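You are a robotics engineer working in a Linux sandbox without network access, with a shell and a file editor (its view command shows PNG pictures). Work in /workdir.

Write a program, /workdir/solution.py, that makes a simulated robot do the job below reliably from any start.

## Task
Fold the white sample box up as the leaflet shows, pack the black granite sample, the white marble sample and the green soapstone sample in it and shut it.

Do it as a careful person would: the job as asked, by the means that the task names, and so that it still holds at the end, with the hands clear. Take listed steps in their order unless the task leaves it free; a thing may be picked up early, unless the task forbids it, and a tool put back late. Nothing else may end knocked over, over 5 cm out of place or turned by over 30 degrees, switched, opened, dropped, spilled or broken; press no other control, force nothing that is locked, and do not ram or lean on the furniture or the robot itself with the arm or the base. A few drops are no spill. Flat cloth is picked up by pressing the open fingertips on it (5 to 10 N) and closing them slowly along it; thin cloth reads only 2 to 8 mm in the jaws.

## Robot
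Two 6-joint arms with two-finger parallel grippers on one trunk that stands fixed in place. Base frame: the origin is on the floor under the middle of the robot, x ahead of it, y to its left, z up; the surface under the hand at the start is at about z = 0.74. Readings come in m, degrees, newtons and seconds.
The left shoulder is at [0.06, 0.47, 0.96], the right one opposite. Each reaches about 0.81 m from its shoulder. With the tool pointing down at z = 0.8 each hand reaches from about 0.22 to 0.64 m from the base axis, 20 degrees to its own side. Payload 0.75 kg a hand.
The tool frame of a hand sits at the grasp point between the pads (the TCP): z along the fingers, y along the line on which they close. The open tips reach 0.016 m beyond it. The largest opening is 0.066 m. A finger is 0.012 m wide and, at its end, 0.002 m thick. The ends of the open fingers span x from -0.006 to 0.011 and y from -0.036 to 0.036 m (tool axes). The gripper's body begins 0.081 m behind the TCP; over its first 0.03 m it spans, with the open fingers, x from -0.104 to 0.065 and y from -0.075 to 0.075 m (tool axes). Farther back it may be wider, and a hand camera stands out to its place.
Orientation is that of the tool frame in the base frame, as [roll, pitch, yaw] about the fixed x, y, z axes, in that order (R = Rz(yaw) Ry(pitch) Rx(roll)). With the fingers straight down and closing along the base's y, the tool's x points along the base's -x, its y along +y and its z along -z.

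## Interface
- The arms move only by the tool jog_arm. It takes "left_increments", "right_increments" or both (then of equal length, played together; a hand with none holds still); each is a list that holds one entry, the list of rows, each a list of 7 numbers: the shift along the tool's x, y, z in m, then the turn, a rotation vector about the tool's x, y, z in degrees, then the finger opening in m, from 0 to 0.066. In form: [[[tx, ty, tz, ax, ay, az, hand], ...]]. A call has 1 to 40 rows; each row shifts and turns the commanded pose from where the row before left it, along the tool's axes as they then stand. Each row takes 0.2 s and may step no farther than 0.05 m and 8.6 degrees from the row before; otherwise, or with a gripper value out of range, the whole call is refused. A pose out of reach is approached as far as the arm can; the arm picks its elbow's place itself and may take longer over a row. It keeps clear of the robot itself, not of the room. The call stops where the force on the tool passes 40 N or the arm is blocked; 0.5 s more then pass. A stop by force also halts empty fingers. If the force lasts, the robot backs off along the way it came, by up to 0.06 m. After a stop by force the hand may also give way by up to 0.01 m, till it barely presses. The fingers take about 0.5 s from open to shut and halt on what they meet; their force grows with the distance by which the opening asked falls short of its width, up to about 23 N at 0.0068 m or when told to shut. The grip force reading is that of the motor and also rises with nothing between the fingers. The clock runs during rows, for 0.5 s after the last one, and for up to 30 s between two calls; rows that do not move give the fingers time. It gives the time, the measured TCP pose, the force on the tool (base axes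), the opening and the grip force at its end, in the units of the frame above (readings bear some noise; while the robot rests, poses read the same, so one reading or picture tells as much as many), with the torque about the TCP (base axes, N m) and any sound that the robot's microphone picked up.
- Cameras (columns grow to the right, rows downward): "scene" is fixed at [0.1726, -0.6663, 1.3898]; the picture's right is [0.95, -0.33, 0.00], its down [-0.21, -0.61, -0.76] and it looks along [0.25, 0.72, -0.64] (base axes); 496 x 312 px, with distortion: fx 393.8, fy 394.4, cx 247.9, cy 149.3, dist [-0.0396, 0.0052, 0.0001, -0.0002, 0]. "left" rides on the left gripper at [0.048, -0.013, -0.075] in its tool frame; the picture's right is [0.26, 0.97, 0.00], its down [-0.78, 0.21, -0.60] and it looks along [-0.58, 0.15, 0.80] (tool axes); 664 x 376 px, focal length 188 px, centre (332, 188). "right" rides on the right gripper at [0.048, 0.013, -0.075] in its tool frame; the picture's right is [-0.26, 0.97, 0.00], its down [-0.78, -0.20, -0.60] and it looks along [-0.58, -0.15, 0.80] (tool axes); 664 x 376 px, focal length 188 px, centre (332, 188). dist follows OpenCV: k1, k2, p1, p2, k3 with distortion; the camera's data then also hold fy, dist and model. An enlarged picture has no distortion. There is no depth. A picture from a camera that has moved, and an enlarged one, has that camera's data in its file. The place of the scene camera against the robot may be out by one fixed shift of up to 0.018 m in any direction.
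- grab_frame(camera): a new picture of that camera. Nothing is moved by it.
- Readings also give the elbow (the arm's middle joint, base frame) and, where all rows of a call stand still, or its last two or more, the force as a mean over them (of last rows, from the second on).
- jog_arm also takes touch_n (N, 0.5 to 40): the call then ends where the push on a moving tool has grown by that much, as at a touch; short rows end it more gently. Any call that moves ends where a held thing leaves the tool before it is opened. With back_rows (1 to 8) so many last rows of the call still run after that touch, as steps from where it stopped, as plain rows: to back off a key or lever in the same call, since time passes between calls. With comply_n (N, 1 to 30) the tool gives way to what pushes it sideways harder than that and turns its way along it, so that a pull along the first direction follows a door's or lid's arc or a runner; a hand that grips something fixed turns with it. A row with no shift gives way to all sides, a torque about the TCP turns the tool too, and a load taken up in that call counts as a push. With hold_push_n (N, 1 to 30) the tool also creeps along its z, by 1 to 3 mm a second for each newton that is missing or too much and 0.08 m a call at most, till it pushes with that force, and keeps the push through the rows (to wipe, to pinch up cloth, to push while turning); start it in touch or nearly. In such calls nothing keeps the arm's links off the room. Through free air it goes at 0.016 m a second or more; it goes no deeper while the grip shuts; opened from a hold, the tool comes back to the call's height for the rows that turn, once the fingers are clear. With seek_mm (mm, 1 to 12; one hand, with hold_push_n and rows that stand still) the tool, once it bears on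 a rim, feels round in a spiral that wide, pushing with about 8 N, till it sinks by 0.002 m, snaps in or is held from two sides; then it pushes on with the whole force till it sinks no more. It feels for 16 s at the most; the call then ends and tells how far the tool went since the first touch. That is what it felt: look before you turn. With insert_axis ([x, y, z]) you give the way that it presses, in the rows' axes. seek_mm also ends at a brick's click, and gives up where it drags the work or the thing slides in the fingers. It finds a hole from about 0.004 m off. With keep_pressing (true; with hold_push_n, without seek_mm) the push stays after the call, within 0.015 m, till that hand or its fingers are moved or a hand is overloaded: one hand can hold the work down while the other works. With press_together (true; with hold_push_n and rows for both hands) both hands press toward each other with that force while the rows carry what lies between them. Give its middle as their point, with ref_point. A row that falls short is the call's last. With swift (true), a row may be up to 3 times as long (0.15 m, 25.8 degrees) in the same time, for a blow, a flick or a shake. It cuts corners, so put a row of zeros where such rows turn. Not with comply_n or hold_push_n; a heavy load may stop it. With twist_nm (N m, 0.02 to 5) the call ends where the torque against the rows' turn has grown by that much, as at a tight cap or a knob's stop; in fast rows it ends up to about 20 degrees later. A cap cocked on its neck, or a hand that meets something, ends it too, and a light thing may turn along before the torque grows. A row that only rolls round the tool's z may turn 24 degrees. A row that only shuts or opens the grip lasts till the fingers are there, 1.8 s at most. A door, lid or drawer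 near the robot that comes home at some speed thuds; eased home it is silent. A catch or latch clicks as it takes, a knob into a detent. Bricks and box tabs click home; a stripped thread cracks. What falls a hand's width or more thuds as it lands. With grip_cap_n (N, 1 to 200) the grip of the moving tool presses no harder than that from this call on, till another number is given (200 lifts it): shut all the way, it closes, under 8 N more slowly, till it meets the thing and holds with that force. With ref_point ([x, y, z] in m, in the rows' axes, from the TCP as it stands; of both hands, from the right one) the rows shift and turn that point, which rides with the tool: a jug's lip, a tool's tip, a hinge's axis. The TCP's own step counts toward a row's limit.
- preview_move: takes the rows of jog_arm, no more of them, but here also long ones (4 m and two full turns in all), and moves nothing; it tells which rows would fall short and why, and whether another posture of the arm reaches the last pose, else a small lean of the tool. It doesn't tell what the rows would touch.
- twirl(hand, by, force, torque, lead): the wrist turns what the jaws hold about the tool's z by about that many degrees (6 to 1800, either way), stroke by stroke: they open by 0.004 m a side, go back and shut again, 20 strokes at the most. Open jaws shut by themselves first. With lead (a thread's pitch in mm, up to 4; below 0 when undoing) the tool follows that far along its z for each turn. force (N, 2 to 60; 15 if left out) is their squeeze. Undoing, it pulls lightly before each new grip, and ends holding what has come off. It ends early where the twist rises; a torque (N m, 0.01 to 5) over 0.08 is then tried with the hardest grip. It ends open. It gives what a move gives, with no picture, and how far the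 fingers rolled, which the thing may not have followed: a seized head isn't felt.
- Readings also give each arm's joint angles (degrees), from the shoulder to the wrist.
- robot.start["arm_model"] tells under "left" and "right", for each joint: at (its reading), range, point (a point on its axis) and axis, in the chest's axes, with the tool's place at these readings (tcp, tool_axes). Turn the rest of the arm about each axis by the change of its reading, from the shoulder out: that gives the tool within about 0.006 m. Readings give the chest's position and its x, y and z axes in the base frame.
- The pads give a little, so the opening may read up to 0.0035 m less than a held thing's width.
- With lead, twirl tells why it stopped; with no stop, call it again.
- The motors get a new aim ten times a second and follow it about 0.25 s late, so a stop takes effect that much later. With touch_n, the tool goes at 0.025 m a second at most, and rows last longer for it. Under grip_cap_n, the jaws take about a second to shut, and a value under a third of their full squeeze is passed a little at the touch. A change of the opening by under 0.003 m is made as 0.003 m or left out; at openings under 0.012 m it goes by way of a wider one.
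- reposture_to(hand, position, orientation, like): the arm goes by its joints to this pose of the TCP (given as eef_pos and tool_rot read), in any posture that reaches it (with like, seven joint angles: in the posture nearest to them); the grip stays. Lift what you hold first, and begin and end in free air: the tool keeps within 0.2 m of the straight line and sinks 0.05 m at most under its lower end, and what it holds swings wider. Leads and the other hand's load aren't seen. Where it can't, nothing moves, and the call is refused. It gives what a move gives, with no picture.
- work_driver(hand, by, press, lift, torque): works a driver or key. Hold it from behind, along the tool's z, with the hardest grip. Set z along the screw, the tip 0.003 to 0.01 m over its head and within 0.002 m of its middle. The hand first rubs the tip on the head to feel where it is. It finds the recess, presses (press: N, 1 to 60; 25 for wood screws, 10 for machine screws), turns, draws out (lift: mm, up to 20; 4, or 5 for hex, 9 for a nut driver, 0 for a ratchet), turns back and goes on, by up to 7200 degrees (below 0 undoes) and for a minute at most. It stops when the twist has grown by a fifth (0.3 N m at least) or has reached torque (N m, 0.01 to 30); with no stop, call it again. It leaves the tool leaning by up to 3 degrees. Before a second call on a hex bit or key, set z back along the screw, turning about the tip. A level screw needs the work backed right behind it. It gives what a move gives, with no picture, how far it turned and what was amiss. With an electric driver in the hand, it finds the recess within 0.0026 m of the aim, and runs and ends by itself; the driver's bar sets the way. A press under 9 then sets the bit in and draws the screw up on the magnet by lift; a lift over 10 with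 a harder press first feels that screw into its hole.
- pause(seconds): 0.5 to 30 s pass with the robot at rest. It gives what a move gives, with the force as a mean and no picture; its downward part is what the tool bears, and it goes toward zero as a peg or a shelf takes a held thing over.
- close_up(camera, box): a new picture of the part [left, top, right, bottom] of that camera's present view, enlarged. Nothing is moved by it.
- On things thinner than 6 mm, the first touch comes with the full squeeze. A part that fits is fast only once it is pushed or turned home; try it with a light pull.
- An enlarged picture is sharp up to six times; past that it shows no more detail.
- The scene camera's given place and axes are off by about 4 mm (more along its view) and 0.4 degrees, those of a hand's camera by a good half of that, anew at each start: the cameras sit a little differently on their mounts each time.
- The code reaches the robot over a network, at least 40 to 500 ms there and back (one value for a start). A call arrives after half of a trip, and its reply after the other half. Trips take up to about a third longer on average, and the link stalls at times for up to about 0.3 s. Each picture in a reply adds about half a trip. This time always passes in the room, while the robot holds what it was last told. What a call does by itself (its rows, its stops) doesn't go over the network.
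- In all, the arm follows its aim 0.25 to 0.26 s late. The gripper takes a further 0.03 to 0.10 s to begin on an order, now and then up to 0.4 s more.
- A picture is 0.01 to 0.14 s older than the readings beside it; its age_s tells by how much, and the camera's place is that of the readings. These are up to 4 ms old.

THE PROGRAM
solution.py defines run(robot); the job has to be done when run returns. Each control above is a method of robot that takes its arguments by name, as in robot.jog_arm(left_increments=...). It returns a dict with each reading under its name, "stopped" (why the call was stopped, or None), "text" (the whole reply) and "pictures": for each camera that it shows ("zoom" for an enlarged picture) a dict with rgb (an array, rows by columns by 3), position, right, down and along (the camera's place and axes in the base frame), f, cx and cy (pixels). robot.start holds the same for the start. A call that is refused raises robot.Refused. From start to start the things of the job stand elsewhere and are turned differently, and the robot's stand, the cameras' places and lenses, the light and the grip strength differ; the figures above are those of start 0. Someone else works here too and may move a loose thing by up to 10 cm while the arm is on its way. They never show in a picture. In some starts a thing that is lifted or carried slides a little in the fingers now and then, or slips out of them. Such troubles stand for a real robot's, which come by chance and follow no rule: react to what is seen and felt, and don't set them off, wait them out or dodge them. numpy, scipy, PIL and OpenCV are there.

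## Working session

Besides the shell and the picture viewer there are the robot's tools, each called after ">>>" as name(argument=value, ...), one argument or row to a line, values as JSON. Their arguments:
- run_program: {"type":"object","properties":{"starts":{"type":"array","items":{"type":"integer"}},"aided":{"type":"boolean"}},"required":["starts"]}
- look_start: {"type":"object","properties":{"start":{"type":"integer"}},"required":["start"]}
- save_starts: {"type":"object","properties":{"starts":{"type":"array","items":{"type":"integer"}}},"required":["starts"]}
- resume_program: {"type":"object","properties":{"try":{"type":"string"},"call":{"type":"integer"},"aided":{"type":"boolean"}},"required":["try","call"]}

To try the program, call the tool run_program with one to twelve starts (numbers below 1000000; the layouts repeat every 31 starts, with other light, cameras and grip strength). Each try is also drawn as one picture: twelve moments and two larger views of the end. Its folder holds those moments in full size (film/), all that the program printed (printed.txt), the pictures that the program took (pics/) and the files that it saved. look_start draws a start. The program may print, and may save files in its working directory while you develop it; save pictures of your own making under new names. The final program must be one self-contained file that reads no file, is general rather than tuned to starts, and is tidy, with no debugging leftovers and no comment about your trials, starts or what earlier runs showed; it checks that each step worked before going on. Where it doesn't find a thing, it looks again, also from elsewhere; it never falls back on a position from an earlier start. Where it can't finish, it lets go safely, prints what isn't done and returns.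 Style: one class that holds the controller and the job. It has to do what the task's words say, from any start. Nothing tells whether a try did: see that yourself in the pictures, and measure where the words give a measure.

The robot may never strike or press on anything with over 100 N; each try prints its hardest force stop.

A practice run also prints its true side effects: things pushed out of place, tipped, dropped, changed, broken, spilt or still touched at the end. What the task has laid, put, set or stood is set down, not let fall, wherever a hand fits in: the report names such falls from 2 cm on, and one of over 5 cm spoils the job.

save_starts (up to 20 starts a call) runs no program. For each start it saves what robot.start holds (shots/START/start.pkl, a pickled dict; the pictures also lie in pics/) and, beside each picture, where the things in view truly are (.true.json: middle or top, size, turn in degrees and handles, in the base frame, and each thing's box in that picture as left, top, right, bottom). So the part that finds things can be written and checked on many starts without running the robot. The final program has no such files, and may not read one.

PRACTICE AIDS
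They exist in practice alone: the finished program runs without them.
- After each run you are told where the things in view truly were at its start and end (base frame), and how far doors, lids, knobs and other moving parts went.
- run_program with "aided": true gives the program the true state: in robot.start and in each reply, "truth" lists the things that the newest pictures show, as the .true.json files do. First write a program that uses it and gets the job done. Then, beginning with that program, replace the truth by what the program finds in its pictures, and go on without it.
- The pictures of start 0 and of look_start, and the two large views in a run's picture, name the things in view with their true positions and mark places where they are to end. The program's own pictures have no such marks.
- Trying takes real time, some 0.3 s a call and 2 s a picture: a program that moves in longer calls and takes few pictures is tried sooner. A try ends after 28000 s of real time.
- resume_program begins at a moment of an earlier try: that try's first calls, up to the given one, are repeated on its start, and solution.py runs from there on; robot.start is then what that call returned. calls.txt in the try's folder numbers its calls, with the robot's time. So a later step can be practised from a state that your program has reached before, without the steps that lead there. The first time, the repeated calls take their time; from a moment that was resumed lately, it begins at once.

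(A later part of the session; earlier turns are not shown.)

```bash
cd /workdir && wc -l src/*.py && cat src/40_fold.py
```

```text
   214 src/00_head.py
   189 src/10_arm.py
   287 src/20_see.py
   214 src/25_find.py
   193 src/30_plan.py
   190 src/35_look.py
   618 src/40_fold.py
   214 src/50_pack.py
   140 src/60_job.py
  2259 total

    # ---------------------------------------------------------------- strokes: one hand folds, the other holds

    def crease(self, name, folds=None):
        """A frame in a panel, on its crease: x toward the free edge, z off the inner face."""
        _, pivot, axis = PANELS[name][:3]
        axis = np.r_[axis, 0.0]
        return self.panel_poses(folds)[name] @ frame(np.c_[np.cross(EZ, axis), -axis, EZ],
                                                     np.r_[np.array(pivot) * MM, CARD / 2])

    def reach(self, hand, ways):
        """The room that the arm's joints and the fixed things leave for each of many ways."""
        q, room = self.readings_for(hand, ways)
        room = 0.2 * (room.min(-1) - 2 * DEG) - (np.abs(np.diff(q, axis=-2)).max((-2, -1)) > 90 * DEG)
        alive = room > -8 * MM
        room[alive] = np.minimum(room[alive], self.open_room(ways[alive]).min(-1))
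        return room

    def among_card(self, room, stroke, far=()):
        """Lowers the room of each of a stroke's ways to what the card, the stones and some far points leave."""
        for k, (poses, gap, folds) in enumerate(zip(np.swapaxes(stroke["ways"], 0, 1), stroke["gaps"], stroke["folds"])):
            self.narrow(room, poses, gap, self.card_points(folds, stroke["touched"]), 2.5 * MM)
            self.narrow(room, poses, gap, self.card_points(folds), 2.5 * MM, 0.07)
            self.narrow(room, poses, gap, far if k < stroke.get("held", 0) else (), 15 * MM)
        return room

    def rate(self, hand, stroke):
        """The clearance of each of a stroke's ways for this hand."""
        return self.among_card(self.reach(hand, stroke["ways"]), stroke, self.others(hand) if stroke.get("held") else ())

    def prospects(self, stroke, shifts, also_here=False):
        """How well a stroke could be made after each of many shifts of the blank: from 0 (not at all) to 1."""
        stones, self.stones = self.stones, {name: self.stones[name] for name in self.packed}
        clear = self.among_card(np.minimum(self.table_room(stroke["ways"]).min(1), AMPLE), stroke)
        self.stones = stones
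        keep = np.flatnonzero(clear > 0)
        keep = keep[np.argsort(stroke["cost"][keep] - clear[keep])[:400]]
        ways = stroke["ways"][keep][:, np.linspace(stroke.get("fixed", 0), len(stroke["gaps"]) - 1, 5).round().astype(int)]
        ways, cost, worth = ways.astype("f4"), stroke["cost"][keep] - stroke["cost"].min(), np.zeros(len(shifts))
        for hand in stroke.get("hands", HANDS):
            most = clear[keep]
            if "fixed" in stroke or also_here:
                most = np.minimum(most, self.reach(hand, stroke["ways"][keep, :stroke.get("fixed")]))
            for part in np.array_split(np.arange(len(shifts)), 1 + len(shifts) // 40):
                room = np.minimum(self.reach(hand, shifts[part, None, None].astype("f4") @ ways), most)
                value = (room > 0) * np.clip(0.6 + (room - 0.5 * cost) / (2.5 * AMPLE), 0.3, 1)
                worth[part] = np.maximum(worth[part], value.max(1, initial=0))
        return worth

    def supposing(self, folds, build, *arguments):
        """A stroke as it would be with some folds at other angles."""
        state = self.state.copy()
        self.state[[FOLD_AT + NAMES.index(name) for name in folds]] = np.array(list(folds.values())) * DEG
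        stroke, self.state = build(*arguments), state
        return dict(stroke, folds=[{**folds, **own} for own in stroke["folds"]])

    def station(self, strokes, needed=1):
        """Slides the box to where so many of the first of these strokes, and most of the others, are easy."""
        here = self.state[BOX_AT:BOX_AT + 3]
        facing = np.pi * np.round(here[2] / np.pi)
        grid = np.stack(np.meshgrid(np.arange(0.32, 0.49, 0.02), np.arange(-0.05, 0.21, 0.05),
                                    facing + np.arange(-35, 36, 7) * DEG, indexing="ij"), -1)
        places = np.vstack([grid.reshape(-1, 3), here])
        shifts = np.array([frame(turn(EZ * yaw), (x, y, TABLE)) for x, y, yaw in places]) @ np.linalg.inv(self.box())
        poses = self.panel_poses()
        card = np.vstack([carry(poses[name], self.skin[name][::2]) for name in NAMES])
        card = card @ shifts[:, :3, :3].transpose(0, 2, 1) + shifts[:, None, :3, 3]
        grips = [self.prospects(self.clamp_stroke(name), shifts, True) for name in self.handles()]
        carried = np.max(grips + [np.zeros(len(shifts))], 0) > 0.5
        merit = np.where(carried, -0.2, -1.2) - np.linalg.norm((places - here) * (1, 1, 0.25), axis=1) * np.where(carried, 1, 8)
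        merit[-1] = 0
        for place in self.cramped:
            merit -= 9 * (np.abs(places - place) < (0.025, 0.04, 8 * DEG)).all(1)
        merit -= 9 * (self.leaflet_distance(card).min(1) < 15 * MM) + 9 * (places[:, 0] < min(self.first_x, 0.38) - 0.01)
        for name in self.stones.keys() - self.packed.keys():
            apart = (np.abs(carry(np.linalg.inv(self.stones[name]), card)[..., :2]) - STONE[:2] / 2).max(2).min(1)
            merit -= 0.5 * np.clip(1 - apart / 0.03, 0, 2)
        for k, stroke in enumerate(strokes):
            worth = self.prospects(stroke, shifts)
            spread = uniform_filter(worth[:-1].reshape(grid.shape[:-1]), (3, 1, 3), mode="nearest").ravel()
            merit += np.r_[(worth[:-1] + 2 * spread) / 3, worth[-1]] - 5 * (worth == 0) * (k < needed)
            log("   worth here %.2f, best %.2f" % (worth[-1], worth.max()))
        best = merit.argmax()
        log("  station", here / (MM, MM, DEG), places[best] / (MM, MM, DEG), "%.2f %.2f" % (merit[-1], merit[best]))
        if merit[best] < -4:
            raise Trouble("there is no place on the table where the hands can work on the box")
        if best < len(places) - 1 and carried[best]:
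            self.slide(self.handles()[np.argmax([grip[best] for grip in grips])], places[best])
        elif best < len(places) - 1:
            self.drag(places[best])

    def handles(self):
        """The walls by which the box can be taken."""
        return [name for name in ("sideL", "sideR") if self.fold(name) > 55] + ["front"] * bool(self.fold("front") > 80)

    def slide(self, name, place):
        """Takes the box by a wall and slides it to a new place."""
        there = frame(turn(EZ * place[2]), (*place[:2], TABLE))

        def build():
            stroke, here = self.clamp_stroke(name), self.box()
            low = np.linalg.inv(here) @ stroke["ways"][:, -1]
            onward = [between(here, there, share) @ low for share in (0.25, 0.5, 0.75, 1)]
            return dict(stroke, ways=np.concatenate([stroke["ways"], np.stack(onward + [raised(onward[-1], 0.06)], 1)], 1))

        self.let_go()
        hand, poses, stroke = self.set_up(build, settled=True)
        if self.room(OTHER[hand], self.tool(OTHER[hand])[None], OPEN, (), self.card_points_at(there), reach=False)[0] < 0.03:
            self.park(OTHER[hand])
        self.move(hand, poses[1:3], 0.012, free=True)
        self.move(hand, [poses[2]] * 4, gap=np.linspace(0.7 * stroke["gaps"][0], 0, 4))
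        self.move(hand, poses[3:7], 0.012)
        self.set_gap(hand, 0.8 * stroke["gaps"][0])
        self.move(hand, poses[7], 0.015)
        self.state[BOX_AT:BOX_AT + 3] = place
        self.take_contents_along()
        self.doubt_box(4 * MM, 2 * DEG)
        self.survey(hand, {name: max(self.fold(name), 85)}, moved=True)

    def card_points_at(self, there):
        """Points on the standing panels, as the box is now and on its way to another place."""
        here = self.box()
        return np.vstack([carry(between(here, there, share) @ np.linalg.inv(here), self.card_points()[::3]) for share in (0, 0.5, 1)])

    def choose(self, stroke):
        """The best hand and way for a stroke, the pose in which the other hand holds the card down, and the clearance."""
        ranked = []
        for hand in stroke.get("hands", HANDS):
            room = self.rate(hand, stroke)
            merit = np.minimum(room, AMPLE) - stroke["cost"] - 0.02 * (room < 0) - self.whim * self.dice.random(len(room))
            merit -= 0.3 * MM * np.abs(self.readings_for(hand, stroke["ways"][:, 0])[0][:, 5] - self.goal[hand][5])
            ranked += [(merit[k], room[k], hand, k) for k in np.argsort(-merit)[:20:4]]
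        ranked.sort(reverse=True)
        if not stroke.get("holds") or ranked[0][1] < -8 * MM:
            return ranked[0][2], ranked[0][3], None, ranked[0][1]
        axes = self.attitudes(48, 12)
        poses = np.concatenate([self.poses_at(self.spot(*(point + (3,))[:3]), axes) for point in stroke["holds"]])
        under = ("front", "top", "inner") * (len(stroke["holds"][0]) > 2)
        near = thinned(np.vstack([self.card_points(folds, under) for folds in stroke["folds"]]), 5 * MM)
        options, best = {}, None
        for merit, room, hand, k in ranked:
            if best is not None and merit + AMPLE < best[0] + 1.5 * MM:
                break
            holder = OTHER[hand]
            if holder not in options:
                holds = poses if self.holding is None or self.holding[0] != holder else np.r_[[self.holding[1]], poses]
                cost = 4 * MM * (1 + holds[:, 2, 2]) + self.whim * self.dice.random(len(holds))
                cost += 0.4 * MM * np.abs(self.readings_for(holder, holds)[0][:, 5] - self.goal[holder][5])
                cost[:len(holds) - len(poses)] = -2 * MM
                free = self.room(holder, holds, 0.0, near)
                keep = np.argsort(cost - np.minimum(free, AMPLE))[:max(1, (free > -2 * MM).sum())]
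                options[holder] = holds[keep], cost[keep], free[keep]
            holds, cost, free = options[holder]
            swept = np.vstack([self.arm_points(hand, pose, gap) for pose, gap in zip(stroke["ways"][k], stroke["gaps"])])
            swept = thinned(swept, 12 * MM)
            for part in np.array_split(np.arange(len(holds)), 1 + len(holds) // 150):
                clear = np.minimum(free[part], self.room(holder, holds[part], 0.0, (), swept, reach=False))
                total = merit + np.minimum(clear, AMPLE) - cost[part] - 0.02 * (clear < 0)
                if best is None or total.max() > best[0]:
                    best = total.max(), hand, k, holds[part][total.argmax()], min(room, clear[total.argmax()])
                if clear.max() >= min(AMPLE, free[part].min()):
                    break
        return best[1:]

    def drag(self, place):
        """Draws the flat blank toward a new place, with one hand pressing on its base and one on its lid."""
        self.let_go()
        x, y, yaw = place + np.clip((place - self.state[BOX_AT:BOX_AT + 3]) / 2, -DRAG_LEAD, DRAG_LEAD)
        here, there = self.box(), frame(turn(EZ * yaw), (x, y, TABLE))
        axes, near, paths, swept = self.attitudes(48, 12), self.card_points(), {}, ()
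        lid_hand = "left" if here[1, 1] > 0 else "right"
        for hand, point in ((OTHER[lid_hand], (0, -25, 3)), (lid_hand, (0, 185, 3))):
            ways = np.stack([between(here, there, share) @ np.linalg.inv(here) @ self.poses_at(self.spot(*point), axes)
                             for share in np.linspace(0, 1, 4)], 1)
            room = np.min([self.room(hand, ways[:, 0], 0.0, near, swept)] + [self.room(hand, ways[:, k], 0.0) for k in (1, 2, 3)], 0)
            q = self.readings_for(hand, ways)[0]
            cost = 4 * MM * (1 + ways[:, 0, 2, 2]) + 0.4 * MM * np.abs(q[:, 0, 5] - self.goal[hand][5])
            k = np.argmax(np.minimum(room, AMPLE) - cost - (np.ptp(q[..., 5], axis=1) > np.pi))
            if room[k] < 0:
                raise Trouble("the hands cannot reach to slide the blank")
            paths[hand], swept = ways[k], self.arm_points(hand, ways[k, 0], 0.0)
        for hand, path in paths.items():
            self.make_way(hand, raised(path[0], 15 * MM), 0.0)
            self.travel(hand, raised(path[0], 15 * MM), 0.0)
        pushes = {hand: 4 * unit(path[-1, :3, 3] - path[0, :3, 3]) - 14 * EZ for hand, path in paths.items()}
        self.move_both({h: [raised(p[0], 2 * MM), p[0]] for h, p in paths.items()}, 0.005,
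                       pushes=dict.fromkeys(HANDS, [0 * EZ, -14 * EZ]))
        length = max(np.linalg.norm(path[-1, :3, 3] - path[0, :3, 3]) for path in paths.values())
        shares = np.linspace(0, 1, 3 + int(length / 0.008))[1:]
        self.move_both({h: [between(here, there, share) @ np.linalg.inv(here) @ p[0] for share in shares]
                        for h, p in paths.items()}, 1.0, pushes=pushes)
        self.move_both({h: [p[-1], raised(p[-1], 0.04)] for h, p in paths.items()}, 0.012)
        self.state[BOX_AT:BOX_AT + 3] = x, y, yaw
        self.doubt_box(30 * MM, 10 * DEG)
        self.survey(OTHER[lid_hand], moved=True)

    def hold_down(self, hand, poses, ramp):
        """Presses a hand down to hold the card, and eases off what its force exceeds the need."""
        self.move(hand, poses, 0.005, push=np.outer(ramp, -HOLD_DOWN * EZ))
        self.holding, excess = (hand, poses[-1]), np.linalg.norm(self.force(hand)) - HOLD_DOWN
        if excess > 5:
            self.move(hand, poses[-1], push=-(HOLD_DOWN - min(excess - 3, 10)) * EZ)

    def let_go(self):
        """Lifts the hand that holds the card down."""
        if self.holding is not None:
            (hand, pose), self.holding = self.holding, None
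            if self.grips(hand):
                self.move(hand, [raised(pose, 3 * MM)] * 2)
                self.set_gap(hand, 0.05)
            self.move(hand, [pose, raised(pose, 0.06)], 0.015)

    def park(self, hand):
        """Takes a hand out of the way, to its own side."""
        if self.holding is not None and self.holding[0] == hand:
            self.let_go()
        self.travel(hand, frame(DOWN, (0.33, -0.33 * MIRROR[hand], 0.97)), insist=False)

    def make_way(self, hand, pose, gap):
        """Parks the other hand if it is where this one has to go."""
        poses = np.reshape([pose, raised(pose, 0.06)], (-1, 4, 4))
        if self.room(hand, poses, gap, (), self.others(hand), reach=False).min() < 0:
            self.park(OTHER[hand])

    def set_up(self, build, settled=False, stone=None):
        """Places both hands for a stroke and looks from there. Returns the hand, its poses and the stroke.

        settled forbids to move the box for it; stone is one that the look has to show where it is thought to be.
        """
        doubts = 0
        for _ in range(8):
            stroke = build()
            hand, k, hold, room = self.choose(stroke)
            log("  choose", hand, stroke["tags"][k], "room %.1f" % (room / MM), hold is not None and carry(np.linalg.inv(self.box()) @ hold, TIP) / MM, hold is not None and self.box()[:3, :3].T @ hold[:3, 2] * 10)
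            least = -(2 + min(len(self.cramped), 3) + 3 * settled) * MM
< truncated lines 247-401 >
...f.fold(panel) for panel in (name, "front", "top")}
        if name == "inner":
            bent = now["top"] + now["inner"]
            keys = [(angle, bent + (max(bent, 24) - bent) * min(1, (angle - now["front"]) / 20))
                    for angle in np.linspace(now["front"], 96, 8)]
            schedule = [dict(front=angle, top=bent / 2, inner=bent / 2) for angle, bent in keys]
            return self.hook_stroke(name, schedule, (0, 22, -22))
        schedule = [{name: angle} for angle in self.sweep(now[name], OVERBEND[KIND[name]])]
        for folds in schedule if "side" in name else ():
            folds.update(dict.fromkeys(("front ear" + name[-1], "back ear" + name[-1]),
                                       np.interp(folds[name], (138, 160), (0, -78))))
        return self.hook_stroke(name, schedule, ALONG[name])

    def hook(self, name):
        """Folds a panel by its raised edge, well past the angle at which it is to rest."""
        hand, poses, stroke = self.set_up(lambda: self.lift_stroke(name))
        at = TIP + EY * np.sign(poses[0, :3, 1] @ stroke["out"]) * HOOK_GAP / 2
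        rest = {"side": {name: 83, "front ear" + name[-1]: -30, "back ear" + name[-1]: -30},
                "inner": dict(front=45), "wing": {name: 93}, "flap": {name: 57}}[KIND[name]]
        with self.stroke_by(hand, rest):
            self.move(hand, poses[1], 0.01, free=True)
            self.move(hand, poses[[2, 3, 3]], 0.004, push=np.outer([0, 0.5, 1], -HOOK_PUSH * stroke["out"]), at=at)
            self.sweep_through(hand, poses[4:-1], stroke["pushes"][1:], 0.005, stroke["gaps"][4:-1], at)
            self.move(hand, [poses[-2]] * (1 if name == "inner" else 15), push=0.8 * stroke["pushes"][-1], at=at)
            self.move(hand, poses[-1], 0.012)

    def clamp_stroke(self, name, hand=None):
        """The open fingers come down astride a wall; a given hand keeps toward the lid, out of the other's way."""
        flat, lean_out = self.crease(name, {name: 0.0}), 25 * np.cos(self.fold(name) * DEG)
        points = (np.array([(lean_out, 0, 65), (lean_out, 0, 35), (0, 0, 7)]) - 3.3 * EX * (name == "front")) * MM
        tags = np.array(list(itertools.product((0, 20, -20, 40, -40), range(-45, 46, 9), (1, -1), (-1,) if hand else (0, 5))))
        ways = np.array([self.straddle(flat, points + along * MM * EY, np.full(3, roll), lean, flip, np.zeros(3))
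                         for along, lean, flip, roll in tags])
        local = np.linalg.inv(self.box()) @ ways[:, -1]
        cost = (8 * np.abs(local[:, 1, 2] + 0.45) * (name != "front") + np.abs(tags) @ (0.04, 0.03, 0, 0.4)) * MM
        keep = (hand is None) | (local[:, 1, 2] < -0.25) & (local[:, 1, 3] > -5 * MM)
        return dict(ways=ways[keep], cost=cost[keep], gaps=[0.036 if self.packed else 0.06] * 3, folds=[{}] * 3, tags=tags[keep],
                    hands=[hand] if hand else HANDS, touched=(name, "top", "inner") if name == "front" else (name,))

    def clamp(self, name, hand=None):
        """Squeezes a side upright and holds the box down by it."""
        hand, poses, _ = self.set_up(lambda: self.clamp_stroke(name, hand))
        self.move(hand, poses[1:], 0.012, free=True)
        self.move(hand, [poses[-1]] * 6, gap=np.linspace(0.05, 0, 6))
        self.hold_down(hand, [raised(poses[-1], -4 * MM)] * 2, (0.5, 1))

    def tuck_stroke(self, hand):
        """One finger of an open hand rolls the inner wall over and down, while the other comes down behind the front wall.

        It pushes close to the wall top at first, so that the crease below that gives first. Then it reaches farther in
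        and draws the wall outward on its way down, which keeps the ears from being caught underneath.
        If the inner wall has been bent over before, the other finger leads and pushes the front wall upright.
        Each key: the three folds, where the finger is along the inner wall, its push, and its pull outward.
        """
        flat, (front, top, inner) = self.crease("front", dict(front=0.0)), map(self.fold, ("front", "top", "inner"))
        sprung = top + inner > 50
        keys = [(front, top, inner, 20, 2, 0), (90, top, inner, 18, 6, 0), (91, max(top, 38), max(inner, 22), 18, 12, 0),
                (91, 60, 28, 30, 4, -4) if sprung else (91, 64, 22, 24, 8, 0),
                (90, 64, 22, 36, 3, 0), (89, 72, 30, 34, 4, 4), (89, 80, 36, 34, 7, 3), (89, 96, 52, 38, 6, 0)]
        schedule = [dict(zip(("front", "top", "inner"), key)) for key in keys]
        panels = [np.linalg.inv(flat) @ self.crease("inner", folds) for folds in schedule]
        tips = [carry(panel, (key[3] * MM, 0, -CARD / 2)) for panel, key in zip(panels, keys)]
        pushes = [flat[:3, :3] @ (key[4] * panel[:3, 2] + key[5] * EX) for panel, key in zip(panels, keys)]
        rolls = np.array([-20] * 7 + [-18, -15, -6, TUCK_ROLL])
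        gaps = np.array([44] * 5 + [46, 50, 47, 45, 40, 36]) * MM
        run_up = max(carry(panels[0], (WIDTH["inner"], 0, 0))[0] - tips[0][0], 0) + 10 * MM
        if sprung:
            rolls[:5], run_up = (-35, -35, -35, -32, -25), 0.04
            gaps = np.array([46, 46, 46, 44, 40, 36, 42, 40, 37, 28, 29]) * MM
            for k, angle in enumerate(np.linspace(front, 91, 3)):
                schedule[k]["front"], roll = angle, rolls[k + 2] * DEG
                wall = np.linalg.inv(flat) @ self.crease("front", schedule[k])
                tips[k] = carry(wall, (36 * MM, 0, -CARD / 2)) - (gaps[k + 2] + 2 * MM) * turn(EY * -roll)[:, 0]
                pushes[k] = (2 + 2 * k) * flat[:3, :3] @ wall[:3, 2]
        start = tips[0] + run_up * EX
        tips = np.array([start + 0.035 * EZ, start, *tips, (-25 * MM, 0, 4 * MM)])
        held = carry(np.linalg.inv(flat), self.holding[1][:3, 3])[1] if self.holding else 0
        ways, cost, tags = [], [], []
        for along, lean, flip in itertools.product((0, 20, -20), range(-36, 37, 9), (1, -1)):
            axes = flat[:3, :3] @ Rotation.from_rotvec(np.outer(-rolls * DEG, EY)).as_matrix()
            axes = axes @ turn(EX * lean * DEG) @ np.c_[flip * EY, flip * EX, -EZ]
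            corner = TIP + EX * 4.5 * MM * np.clip(-axes[0, 2, 0] * 8, -1, 1) - np.outer(flip * (gaps / 2 + 2 * MM), EY)
            ways.append(self.poses_at(carry(flat, tips + along * MM * EY), axes, corner))
            cost.append(0.1 * abs(lean) * MM + 0.05 * abs(along * MM - 0.35 * held))
            tags.append((along, lean, flip))
        return dict(ways=np.array(ways), cost=np.array(cost), gaps=gaps, tags=tags,
                    pushes=[0 * EZ] * 2 + pushes + [2 * flat[:3, 0] - 4 * EZ],
                    folds=schedule[:1] * 2 + schedule + schedule[-1:], touched=("front", "top", "inner"),
                    hands=[hand], held=len(gaps))

    def tuck(self):
        """Rolls the inner wall over the front ears and squeezes it against the front wall."""
        holder = self.lid_hand()
        near, far = sorted(SIDES, key=lambda name: self.crease(name)[0, 3])
        self.station([self.tuck_stroke(OTHER[holder]), self.clamp_stroke(near, holder), self.clamp_stroke(far)], 2)
        self.clamp(far)
        self.let_go()
        self.expect(far, 82, 3)
        self.clamp(near, holder)
        self.expect(near, 90, 2)
        hand, poses, stroke = self.set_up(lambda: self.tuck_stroke(OTHER[holder]))

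        def follow(part):
            self.move(hand, poses[part], 0.006, stroke["gaps"][part], stroke["pushes"][part])

        self.move(hand, poses[1], 0.012, stroke["gaps"][1], free=True)
        with self.stroke_by(hand, SPRUNG, dict(SPRUNG, top=40, inner=15)) as outcomes:
            for part in (slice(2, 5), slice(5, 7), slice(7, 9)):
                follow(part)
            for _ in range(2):
                if self.miss(hand, poses[8])[2] > 8 * MM:
                    follow(slice(6, 7))
                    follow(slice(7, 9))
            follow(slice(9, None))
            if self.squeeze(hand, poses[-1]):
                outcomes.insert(0, TUCKED)
            self.let_go()

    def squeeze(self, hand, astride):
        """Squeezes the double wall shut and draws its inner layer down, so that the tabs find their slots.

        Tells whether the wall is shut. The inner finger then backs away low down, so as not to lift the tabs again.
        """
        def nudge(pose, gap, up, out=0):
            with contextlib.suppress(Upset):
                self.move(hand, [pose] * 2, 0.003, gap, self.box()[:3, :3] @ (0, -out, up))

        _, y, z = carry(np.linalg.inv(self.box()) @ astride, TIP) / MM
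        middle = self.shifted(astride, 0, -67.5 - y, 7.5 - z)
        nudge(between(astride, middle, 0.3), 0.028, 0)
        middle = raised(middle, np.clip(7.5 * MM - self.tip_height(hand), -3 * MM, 1 * MM))
        for share, gap in ((0.6, 0.02), (0.85, 0.012), (1, 0)):
            nudge(between(astride, middle, share), gap, 2)
        for up, out in [(2, 0), (7, 0)] + 4 * [(0, 6), (9, 0), (0, -4)]:
            if self.opening(hand) > 9.5 * MM:
                nudge(middle, 0, up, out)
        low, done = raised(middle, -2 * MM), 6 * MM < self.opening(hand) < 11 * MM
        if done:
            for name, angle in dict(LOCKED, top=75, inner=103).items():
                self.expect(name, angle, 2)
            for force in (8, 15, 22, 27):
                if self.clicks < 2 and self.force(hand)[2] < 24:
                    nudge(low, 0, -force)
        nudge(low, 0, -4)
        self.move(hand, [self.shifted(low, 0, y, 1) for y in (4, 12, 20)], 0.01, gap=[0.02, 0.045, OPEN])
        self.move(hand, self.shifted(low, 0, 20, 90), 0.015)
        return done

    def lid_hand(self):
        """The hand on the side toward which the lid lies."""
        return "left" if self.box()[1, 1] > 0 else "right"

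    def press_stroke(self, x):
        """The shut fingers come down on the crest of the front wall."""
        low = self.poses_at(self.spot(x, -67, 48), self.attitudes(36, 12))
        cost = 8 * MM * (1 + low[:, 2, 2]) + 3 * MM * np.abs(low[:, :3, 1] @ self.box()[:3, 1])
        return dict(ways=np.stack([raised(low, 0.03), low], 1), cost=cost, gaps=[0.0] * 2, folds=[{}] * 2,
                    touched=("front", "top", "inner"), tags=low[:, :3, 2] @ self.box()[:3, :3] * 10)

    def reseat(self):
        """Takes the double wall anew, for when its tabs have come to stand beside their slots."""
        hand, poses, _ = self.set_up(lambda: self.clamp_stroke("front"))
        with self.stroke_by(hand, TUCKED, SPRUNG):
            self.move(hand, poses[1:], 0.012, free=True)
            self.squeeze(hand, poses[2])

    def press_tabs(self, x):
        """Presses on the front wall, harder and harder, until both its tabs have clicked into their slots."""
        hand, poses, _ = self.set_up(lambda: self.press_stroke(x))
        with self.stroke_by(hand, TUCKED, SPRUNG):
            for force in (8, 16, 24, 30):
                if self.clicks < 2:
                    self.move(hand, [poses[1]] * 2, 0.005, push=-force * EZ)
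            self.move(hand, [poses[1]] * 25, push=np.outer(np.linspace(0.5, 6, 25).clip(0, 1), -HOLD_DOWN * EZ))
            self.move(hand, poses[::-1], 0.01)

    def touch(self, name, folds, point, axes):
        """Poses in which the shut fingers touch a panel's outer face with their tips by a point of its crease's frame.

        Also returns where on the panel they touch, in that frame.
        """
        rim = np.array([(4.5 + sx * np.interp(back, *np.array(FINGER).T[[0, 1]]),
                         sy * np.interp(back, *np.array(FINGER).T[[0, 2]]), 16 - back)
                        for back in range(0, 57, 2) for sx in (1, -1) for sy in (1, -1)]) * MM
        panel = self.crease(name, folds)
        poses = self.poses_at(carry(panel, np.insert(point, 2, -CARD / 2, -1)), axes)
        rim = rim @ axes.transpose(0, 2, 1) + poses[:, None, :3, 3]
        local = carry(np.linalg.inv(self.panel_poses(folds)[name]), rim)
        depth = np.where(self.outside_by(name, local[..., :2]) < 0, local[..., 2], -1)
        poses[:, :3, 3] -= depth.max(1).clip(0)[:, None] * panel[:3, 2]
        return poses, carry(np.linalg.inv(panel), rim[np.arange(len(rim)), depth.argmax(1)])

    def poke_stroke(self, name, schedule, points, axes):
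        """A stroke in which the shut fingers push a panel through a schedule of folds."""
        ways = [self.touch(name, folds, point, axes)[0] for folds, point in zip(schedule, points)]
        pushes = [self.crease(name, folds)[:3, 2] for folds in schedule]
        first, last = ways[0].copy(), ways[-1].copy()
        first[:, :3, 3] -= 6 * MM * pushes[0]
        last[:, :3, 3] -= 14 * MM * pushes[-1]
        ways = np.stack([raised(first, 0.04), first, *ways, last, raised(last, 0.05)], 1)
        return dict(ways=ways, gaps=[0.0] * ways.shape[1], pushes=pushes, touched=(name,),
                    folds=schedule[:1] * 2 + schedule + schedule[-1:] * 2, tags=(axes[:, :, 2] @ self.box()[:3, :3] * 10))

    def ear_stroke(self, name):
        """The tips push an ear round, at first low down and far out, where that tips its side the least."""
        end, wall, side = (1 if name[-1] == "R" else -1), (1 if name.startswith("back") else -1), "side" + name[-1]
        rest, axes, held = self.fold(side), self.attitudes(60, 12), self.fold("top") > 60
        first = min(self.fold(name), -42) if self.fold(name) < 0 else self.fold(name) - 8
        angles = self.sweep(first, OVERBEND["held ear" if held else KIND[name]], 24)
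        yielding = (rest,) * 4 if held else (86, 84, rest, rest - 8)
        schedule = [{name: first}] + [{name: angle, side: np.interp(angle, (0, 45, 90, 150), yielding)} for angle in angles]
        points = [(np.interp(angle, (45, 90), (44, 38)) - 3 * wall, end * wall * np.interp(angle, (30, 75), (11, 5)))
                  for angle in np.r_[first, angles]]
        stroke = self.poke_stroke(name, schedule, np.array(points) * MM, axes)
        contact = self.touch(name, {name: 15, side: 86}, np.array(points[0]) * MM, axes)[1]
        tipping = (23.5 * MM - end * wall * contact[:, 1]) / contact[:, 0]
        stroke["tags"] = np.c_[stroke["tags"], 10 * tipping]
        stroke["pushes"] = stroke["pushes"] * np.interp(np.r_[first, angles], (140, 178), (1, 5))[:, None]
        return dict(stroke, cost=20 * MM * tipping.clip(0.3) + 6 * MM * (1 + axes[:, 2, 2]),
                    holds=[(end * x, wall * y) for x in (0, -35) for y in (-30, 0)])

    def poke(self, name):
        """Folds an ear in, well past the angle at which it is to rest."""
        hand, poses, stroke = self.set_up(lambda: self.ear_stroke(name))
        side = "side" + name[-1]
        with self.stroke_by(hand, {side: max(self.fold(side) - 8, 62), name: 92 if self.fold("top") > 60 else 82}):
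            self.move(hand, poses[1], 0.012, free=True)
            self.sweep_through(hand, poses[2:-2], stroke["pushes"], 0.008)
            self.move(hand, poses[-2:], 0.012)
```

```bash
cd /workdir && sed -n 245,402p src/40_fold.py
```

```text
                self.make_way(hand, stroke["ways"][k], gap)
            elif hold is not None and not (self.holding and np.allclose(hold, self.holding[1])):
                self.let_go()
                self.make_way(holder, raised(hold, 15 * MM), 0.0)
                self.travel(holder, raised(hold, 15 * MM), 0.0)
                self.hold_down(holder, [raised(hold, 2 * MM), hold], (0, 1))
            self.travel(hand, first, gap, "held" not in stroke)
            if hold is not None and self.holding is None:
                continue
            self.doubt_box(2 * MM, 0.6 * DEG)
            view = self.take(hand)
            amiss = self.confirm(view)
            if (amiss is None or {*amiss} & {*stroke["touched"]}) and "held" not in stroke and doubts < 1 + (amiss is None):
                doubts += 1
                self.let_go()
                self.survey(hand, moved=amiss is None)
            elif stone and not self.spot_stone(view, stone, 0.03):
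                self.find_stone(stone)
            else:
                stroke = build()
                if self.rate(hand, dict(stroke, ways=stroke["ways"][k:k + 1]))[0] > least - 3 * MM:
                    return hand, stroke["ways"][k], stroke
        raise Upset("the hands have no room to work on the box")

    @staticmethod
    def straddle(flat, points, rolls, leans, flip, offsets):
        """Poses of a hand that closes across a crease, with the lowest corner of one fingertip at these points.

        The hand rolls over the parent panel and leans along the crease (degrees); offsets lead outward from the
        middle of the hand to that fingertip.
        """
        rolls, leans = np.broadcast_arrays(rolls, leans)
        axes = Rotation.from_euler("xy", np.c_[leans, -rolls], degrees=True).as_matrix() @ np.c_[flip * EY, flip * EX, -EZ]
        corner = TIP + np.outer(4.5 * MM * np.clip(-axes[:, 2, 0] * 8, -1, 1), EX) + np.outer(flip * offsets, EY)
        return flat @ Job.poses_at(np.array(points), axes, corner)

    def pinch_stroke(self, name):
        """One fingertip stands on the parent panel, the other presses on the free edge, and the hand rolls over."""
        flat, width = self.crease(name, {name: 0.0}), WIDTH[name]
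        inside = OPEN - 4.5 * MM - width
        rolls = np.r_[-4.2, -4.2, -2.8, 1, 5, 10, 15, 21, 27, [33] * (name == "inner")]
        lever = inside * np.sin(rolls * DEG)
        gaps = inside * np.cos(rolls * DEG) + np.sqrt(width ** 2 - lever ** 2)
        angles = np.maximum(rolls + np.arcsin(lever / width) / DEG, 0)
        gaps[:3] = OPEN
        ways, cost, tags = [], [], []
        for along, lean, flip, upright in itertools.product(ALONG[name], range(-40, 41, 8), (1, -1), (0, 0.5)):
            points = np.tile([-inside, along * MM, CARD / 2], (len(rolls), 1))
            points[0, 2] += 0.025
            way = self.straddle(flat, points, rolls, lean * (1 - upright * rolls.clip(0) / rolls[-1]), flip, -gaps / 2)
            ways.append(np.r_[way, [raised(way[-1], 0.03)]])
            cost.append((0.08 * abs(lean) + 0.02 * abs(along - ALONG[name][0]) + 3 * upright) * MM)
            tags.append((along, lean, flip, upright))
        return dict(ways=np.array(ways), cost=np.array(cost), gaps=np.r_[gaps, OPEN], touched=(name,), tags=tags,
                    folds=[{name: angle} for angle in np.r_[angles, angles[-1] / 2]], out=flat[:3, 0], holds=self.holds_for(name))

    def pinch(self, name):
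        """Gives a flat panel its first bend, so that its edge stays off the table."""
        hand, poses, stroke = self.set_up(lambda: self.pinch_stroke(name))
        across, force = EY * np.sign(poses[0, :3, 1] @ stroke["out"]) * OPEN, PINCH_PUSH

        def press(path, step, share, gap=None, ramp=1.0):
            nonlocal force
            self.move(hand, path, step, gap, np.outer(ramp, -force * EZ - PINCH_BIAS * stroke["out"]),
                      at=TIP - (share - 0.5) * across)
            short = np.clip(PINCH_PUSH + 2 - self.force(hand)[2], -4, 10)
            force = min(force + 0.8 * short, 36)
            log("     roll %.1f grip %.1f force %.0f" % (np.arcsin(unit(across) @ self.tool(hand)[2, :3]) / DEG, self.reply[hand + "_grip_force"], force))
            return short

        self.move(hand, raised(poses[1], 6 * MM), 0.01, free=True)
        self.settle(hand, raised(poses[1], 6 * MM), 1.5 * MM)
        held = False
        with contextlib.suppress(Upset):
            if abs(press(poses[[1, 1, 1, 2]], 0.004, 0.65, ramp=[0.3, 0.7, 1, 1])) > 3:
                press(poses[[2, 2]], 0.004, 0.65)
            self.set_gap(hand, OPEN - 14 * MM, grip_cap_n=PINCH_GRIP)
            for part, step in ((poses[3:5], 0.0007), (poses[5:7], 0.0007), (poses[7:-1], 0.0009)):
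                if self.grips(hand):
                    press(part, step, 0.95, self.opening(hand) - 10 * MM)
            held = self.grips(hand)
        reached = self.true_chain(hand, self.goal[hand])[0]
        with contextlib.suppress(Upset):
            self.move(hand, [reached] * 3 + [raised(reached, 3 * MM)], 0.01, [self.opening(hand) - 3 * MM] * 2 + [OPEN] * 2,
                      np.outer([0.5, 0.2, 0, 0], -force * EZ * self.load[hand].any()))
        self.move(hand, raised(reached, 0.03), 0.012, OPEN, grip_cap_n=200)
        bent = dict(top=3, inner=7) if name == "inner" else {name: 14}
        if held and self.holding and self.load[OTHER[hand]].any():
            for panel, angle in bent.items():
                self.expect(panel, angle, 4)
        else:
            self.let_go()
            self.survey(hand, bent)

    def hook_stroke(self, name, schedule, alongs):
        """A stroke in which the inner face of an open finger takes a panel's free edge through a schedule of folds."""
        flat = self.crease(name, dict.fromkeys(NAMES, 0.0))
        out, side = flat[:3, 0], flat[:3, 1]
        first = np.clip(self.edge_height(name, schedule[0]) - 1 * MM, 3 * MM, HOOK_DEPTH)
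        tips, pushes, rises = [], [], []
        for folds in schedule:
            panel = self.crease(name, folds)
            axial, normal = panel[:3, 0], panel[:3, 2]
            rise = (np.arctan2(axial[2], axial @ out) / DEG + 90) % 360 - 90
            down = axial if rise > 90 + HOOK_ROLL else turn(side * -HOOK_ROLL * DEG) @ EZ
            tips.append(carry(panel, (WIDTH[name], 0, -CARD / 2)) - np.interp(rise, (45, 80), (first, HOOK_DEPTH)) * down)
            share = np.interp(rise, (45, 65), (1, 0))
            push = np.interp(rise, (45, 65, 120, 165), (5, 3, 3, 15) if name in SIDES else (5, 3, 2, 11))
            inward = np.interp(rise, (140, 172), (0, 7 if name in SIDES else 0))
            pushes.append(normal * push - share * HOOK_PUSH * unit(axial + out) - inward * out)
            rises.append(rise)
        start = tips[0] + 6 * MM * out
        tips = np.array([start + 0.035 * EZ, start + 4 * MM * EZ, start - 2 * MM * out, *tips,
                         tips[-1] + max(0.03, TABLE + 0.075 - tips[-1][2]) * EZ - 8 * MM * normal])
        rises = np.array(rises[:1] * 3 + rises + rises[-1:])
        gaps = np.interp(rises, (60, 125, 170), (HOOK_GAP, 0.032, 0.02))
        ways, cost, tags = [], [], []
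        for along, lean, flip, late in itertools.product(alongs, range(-45, 46, 9), (1, -1), (0, -15, 15)):
            rolls = HOOK_ROLL + late * np.clip((rises - 90) / 30, 0, 1)
            ways.append(self.straddle(flat, carry(np.linalg.inv(flat), tips) + along * MM * EY, rolls, lean, flip, gaps / 2))
            cost.append((0.06 * abs(lean) + 0.02 * abs(along - alongs[0]) + 0.05 * abs(late)) * MM)
            tags.append((along, lean, flip, late))
        return dict(ways=np.array(ways), cost=np.array(cost), gaps=gaps, pushes=pushes, holds=self.holds_for(name),
                    folds=schedule[:1] * 3 + schedule + [{key: 0.55 * angle for key, angle in schedule[-1].items()}],
                    touched=(name,), out=out, tags=tags)

    def edge_height(self, name, folds=None):
        return carry(self.crease(name, folds), (WIDTH[name], 0, -CARD / 2))[2] - TABLE

    @staticmethod
    def sweep(first, last, step=15):
        return np.linspace(first, last, 2 + int(abs(last - first) / step))

    @staticmethod
    def holds_for(name):
        """Where one hand may hold the card down while the other folds this panel."""
        end = 1 if name[-1] == "R" else -1
        if name == "inner":
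            return [(x, y) for x in (0, 40, -40) for y in (-5, 20)]
        if name == "flap":
            return [(x, y) for x in (0, 40, -40, 70, -70) for y in (135, 165, 195)]
        return [(end * x, y) for x in (10, -25) for y in ((-40, 0, 40) if "side" in name else (135, 165, 200))]

    def lift_stroke(self, name):
        """The stroke that folds a panel whose edge is off the table."""
        now = {panel: self.fold(panel) for panel in (name, "front", "top")}
        if name == "inner":
            bent = now["top"] + now["inner"]
            keys = [(angle, bent + (max(bent, 24) - bent) * min(1, (angle - now["front"]) / 20))
                    for angle in np.linspace(now["front"], 96, 8)]
            schedule = [dict(front=angle, top=bent / 2, inner=bent / 2) for angle, bent in keys]
            return self.hook_stroke(name, schedule, (0, 22, -22))
        schedule = [{name: angle} for angle in self.sweep(now[name], OVERBEND[KIND[name]])]
        for folds in schedule if "side" in name else ():
            folds.update(dict.fromkeys(("front ear" + name[-1], "back ear" + name[-1]),
                                       np.interp(folds[name], (138, 160), (0, -78))))
        return self.hook_stroke(name, schedule, ALONG[name])
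```

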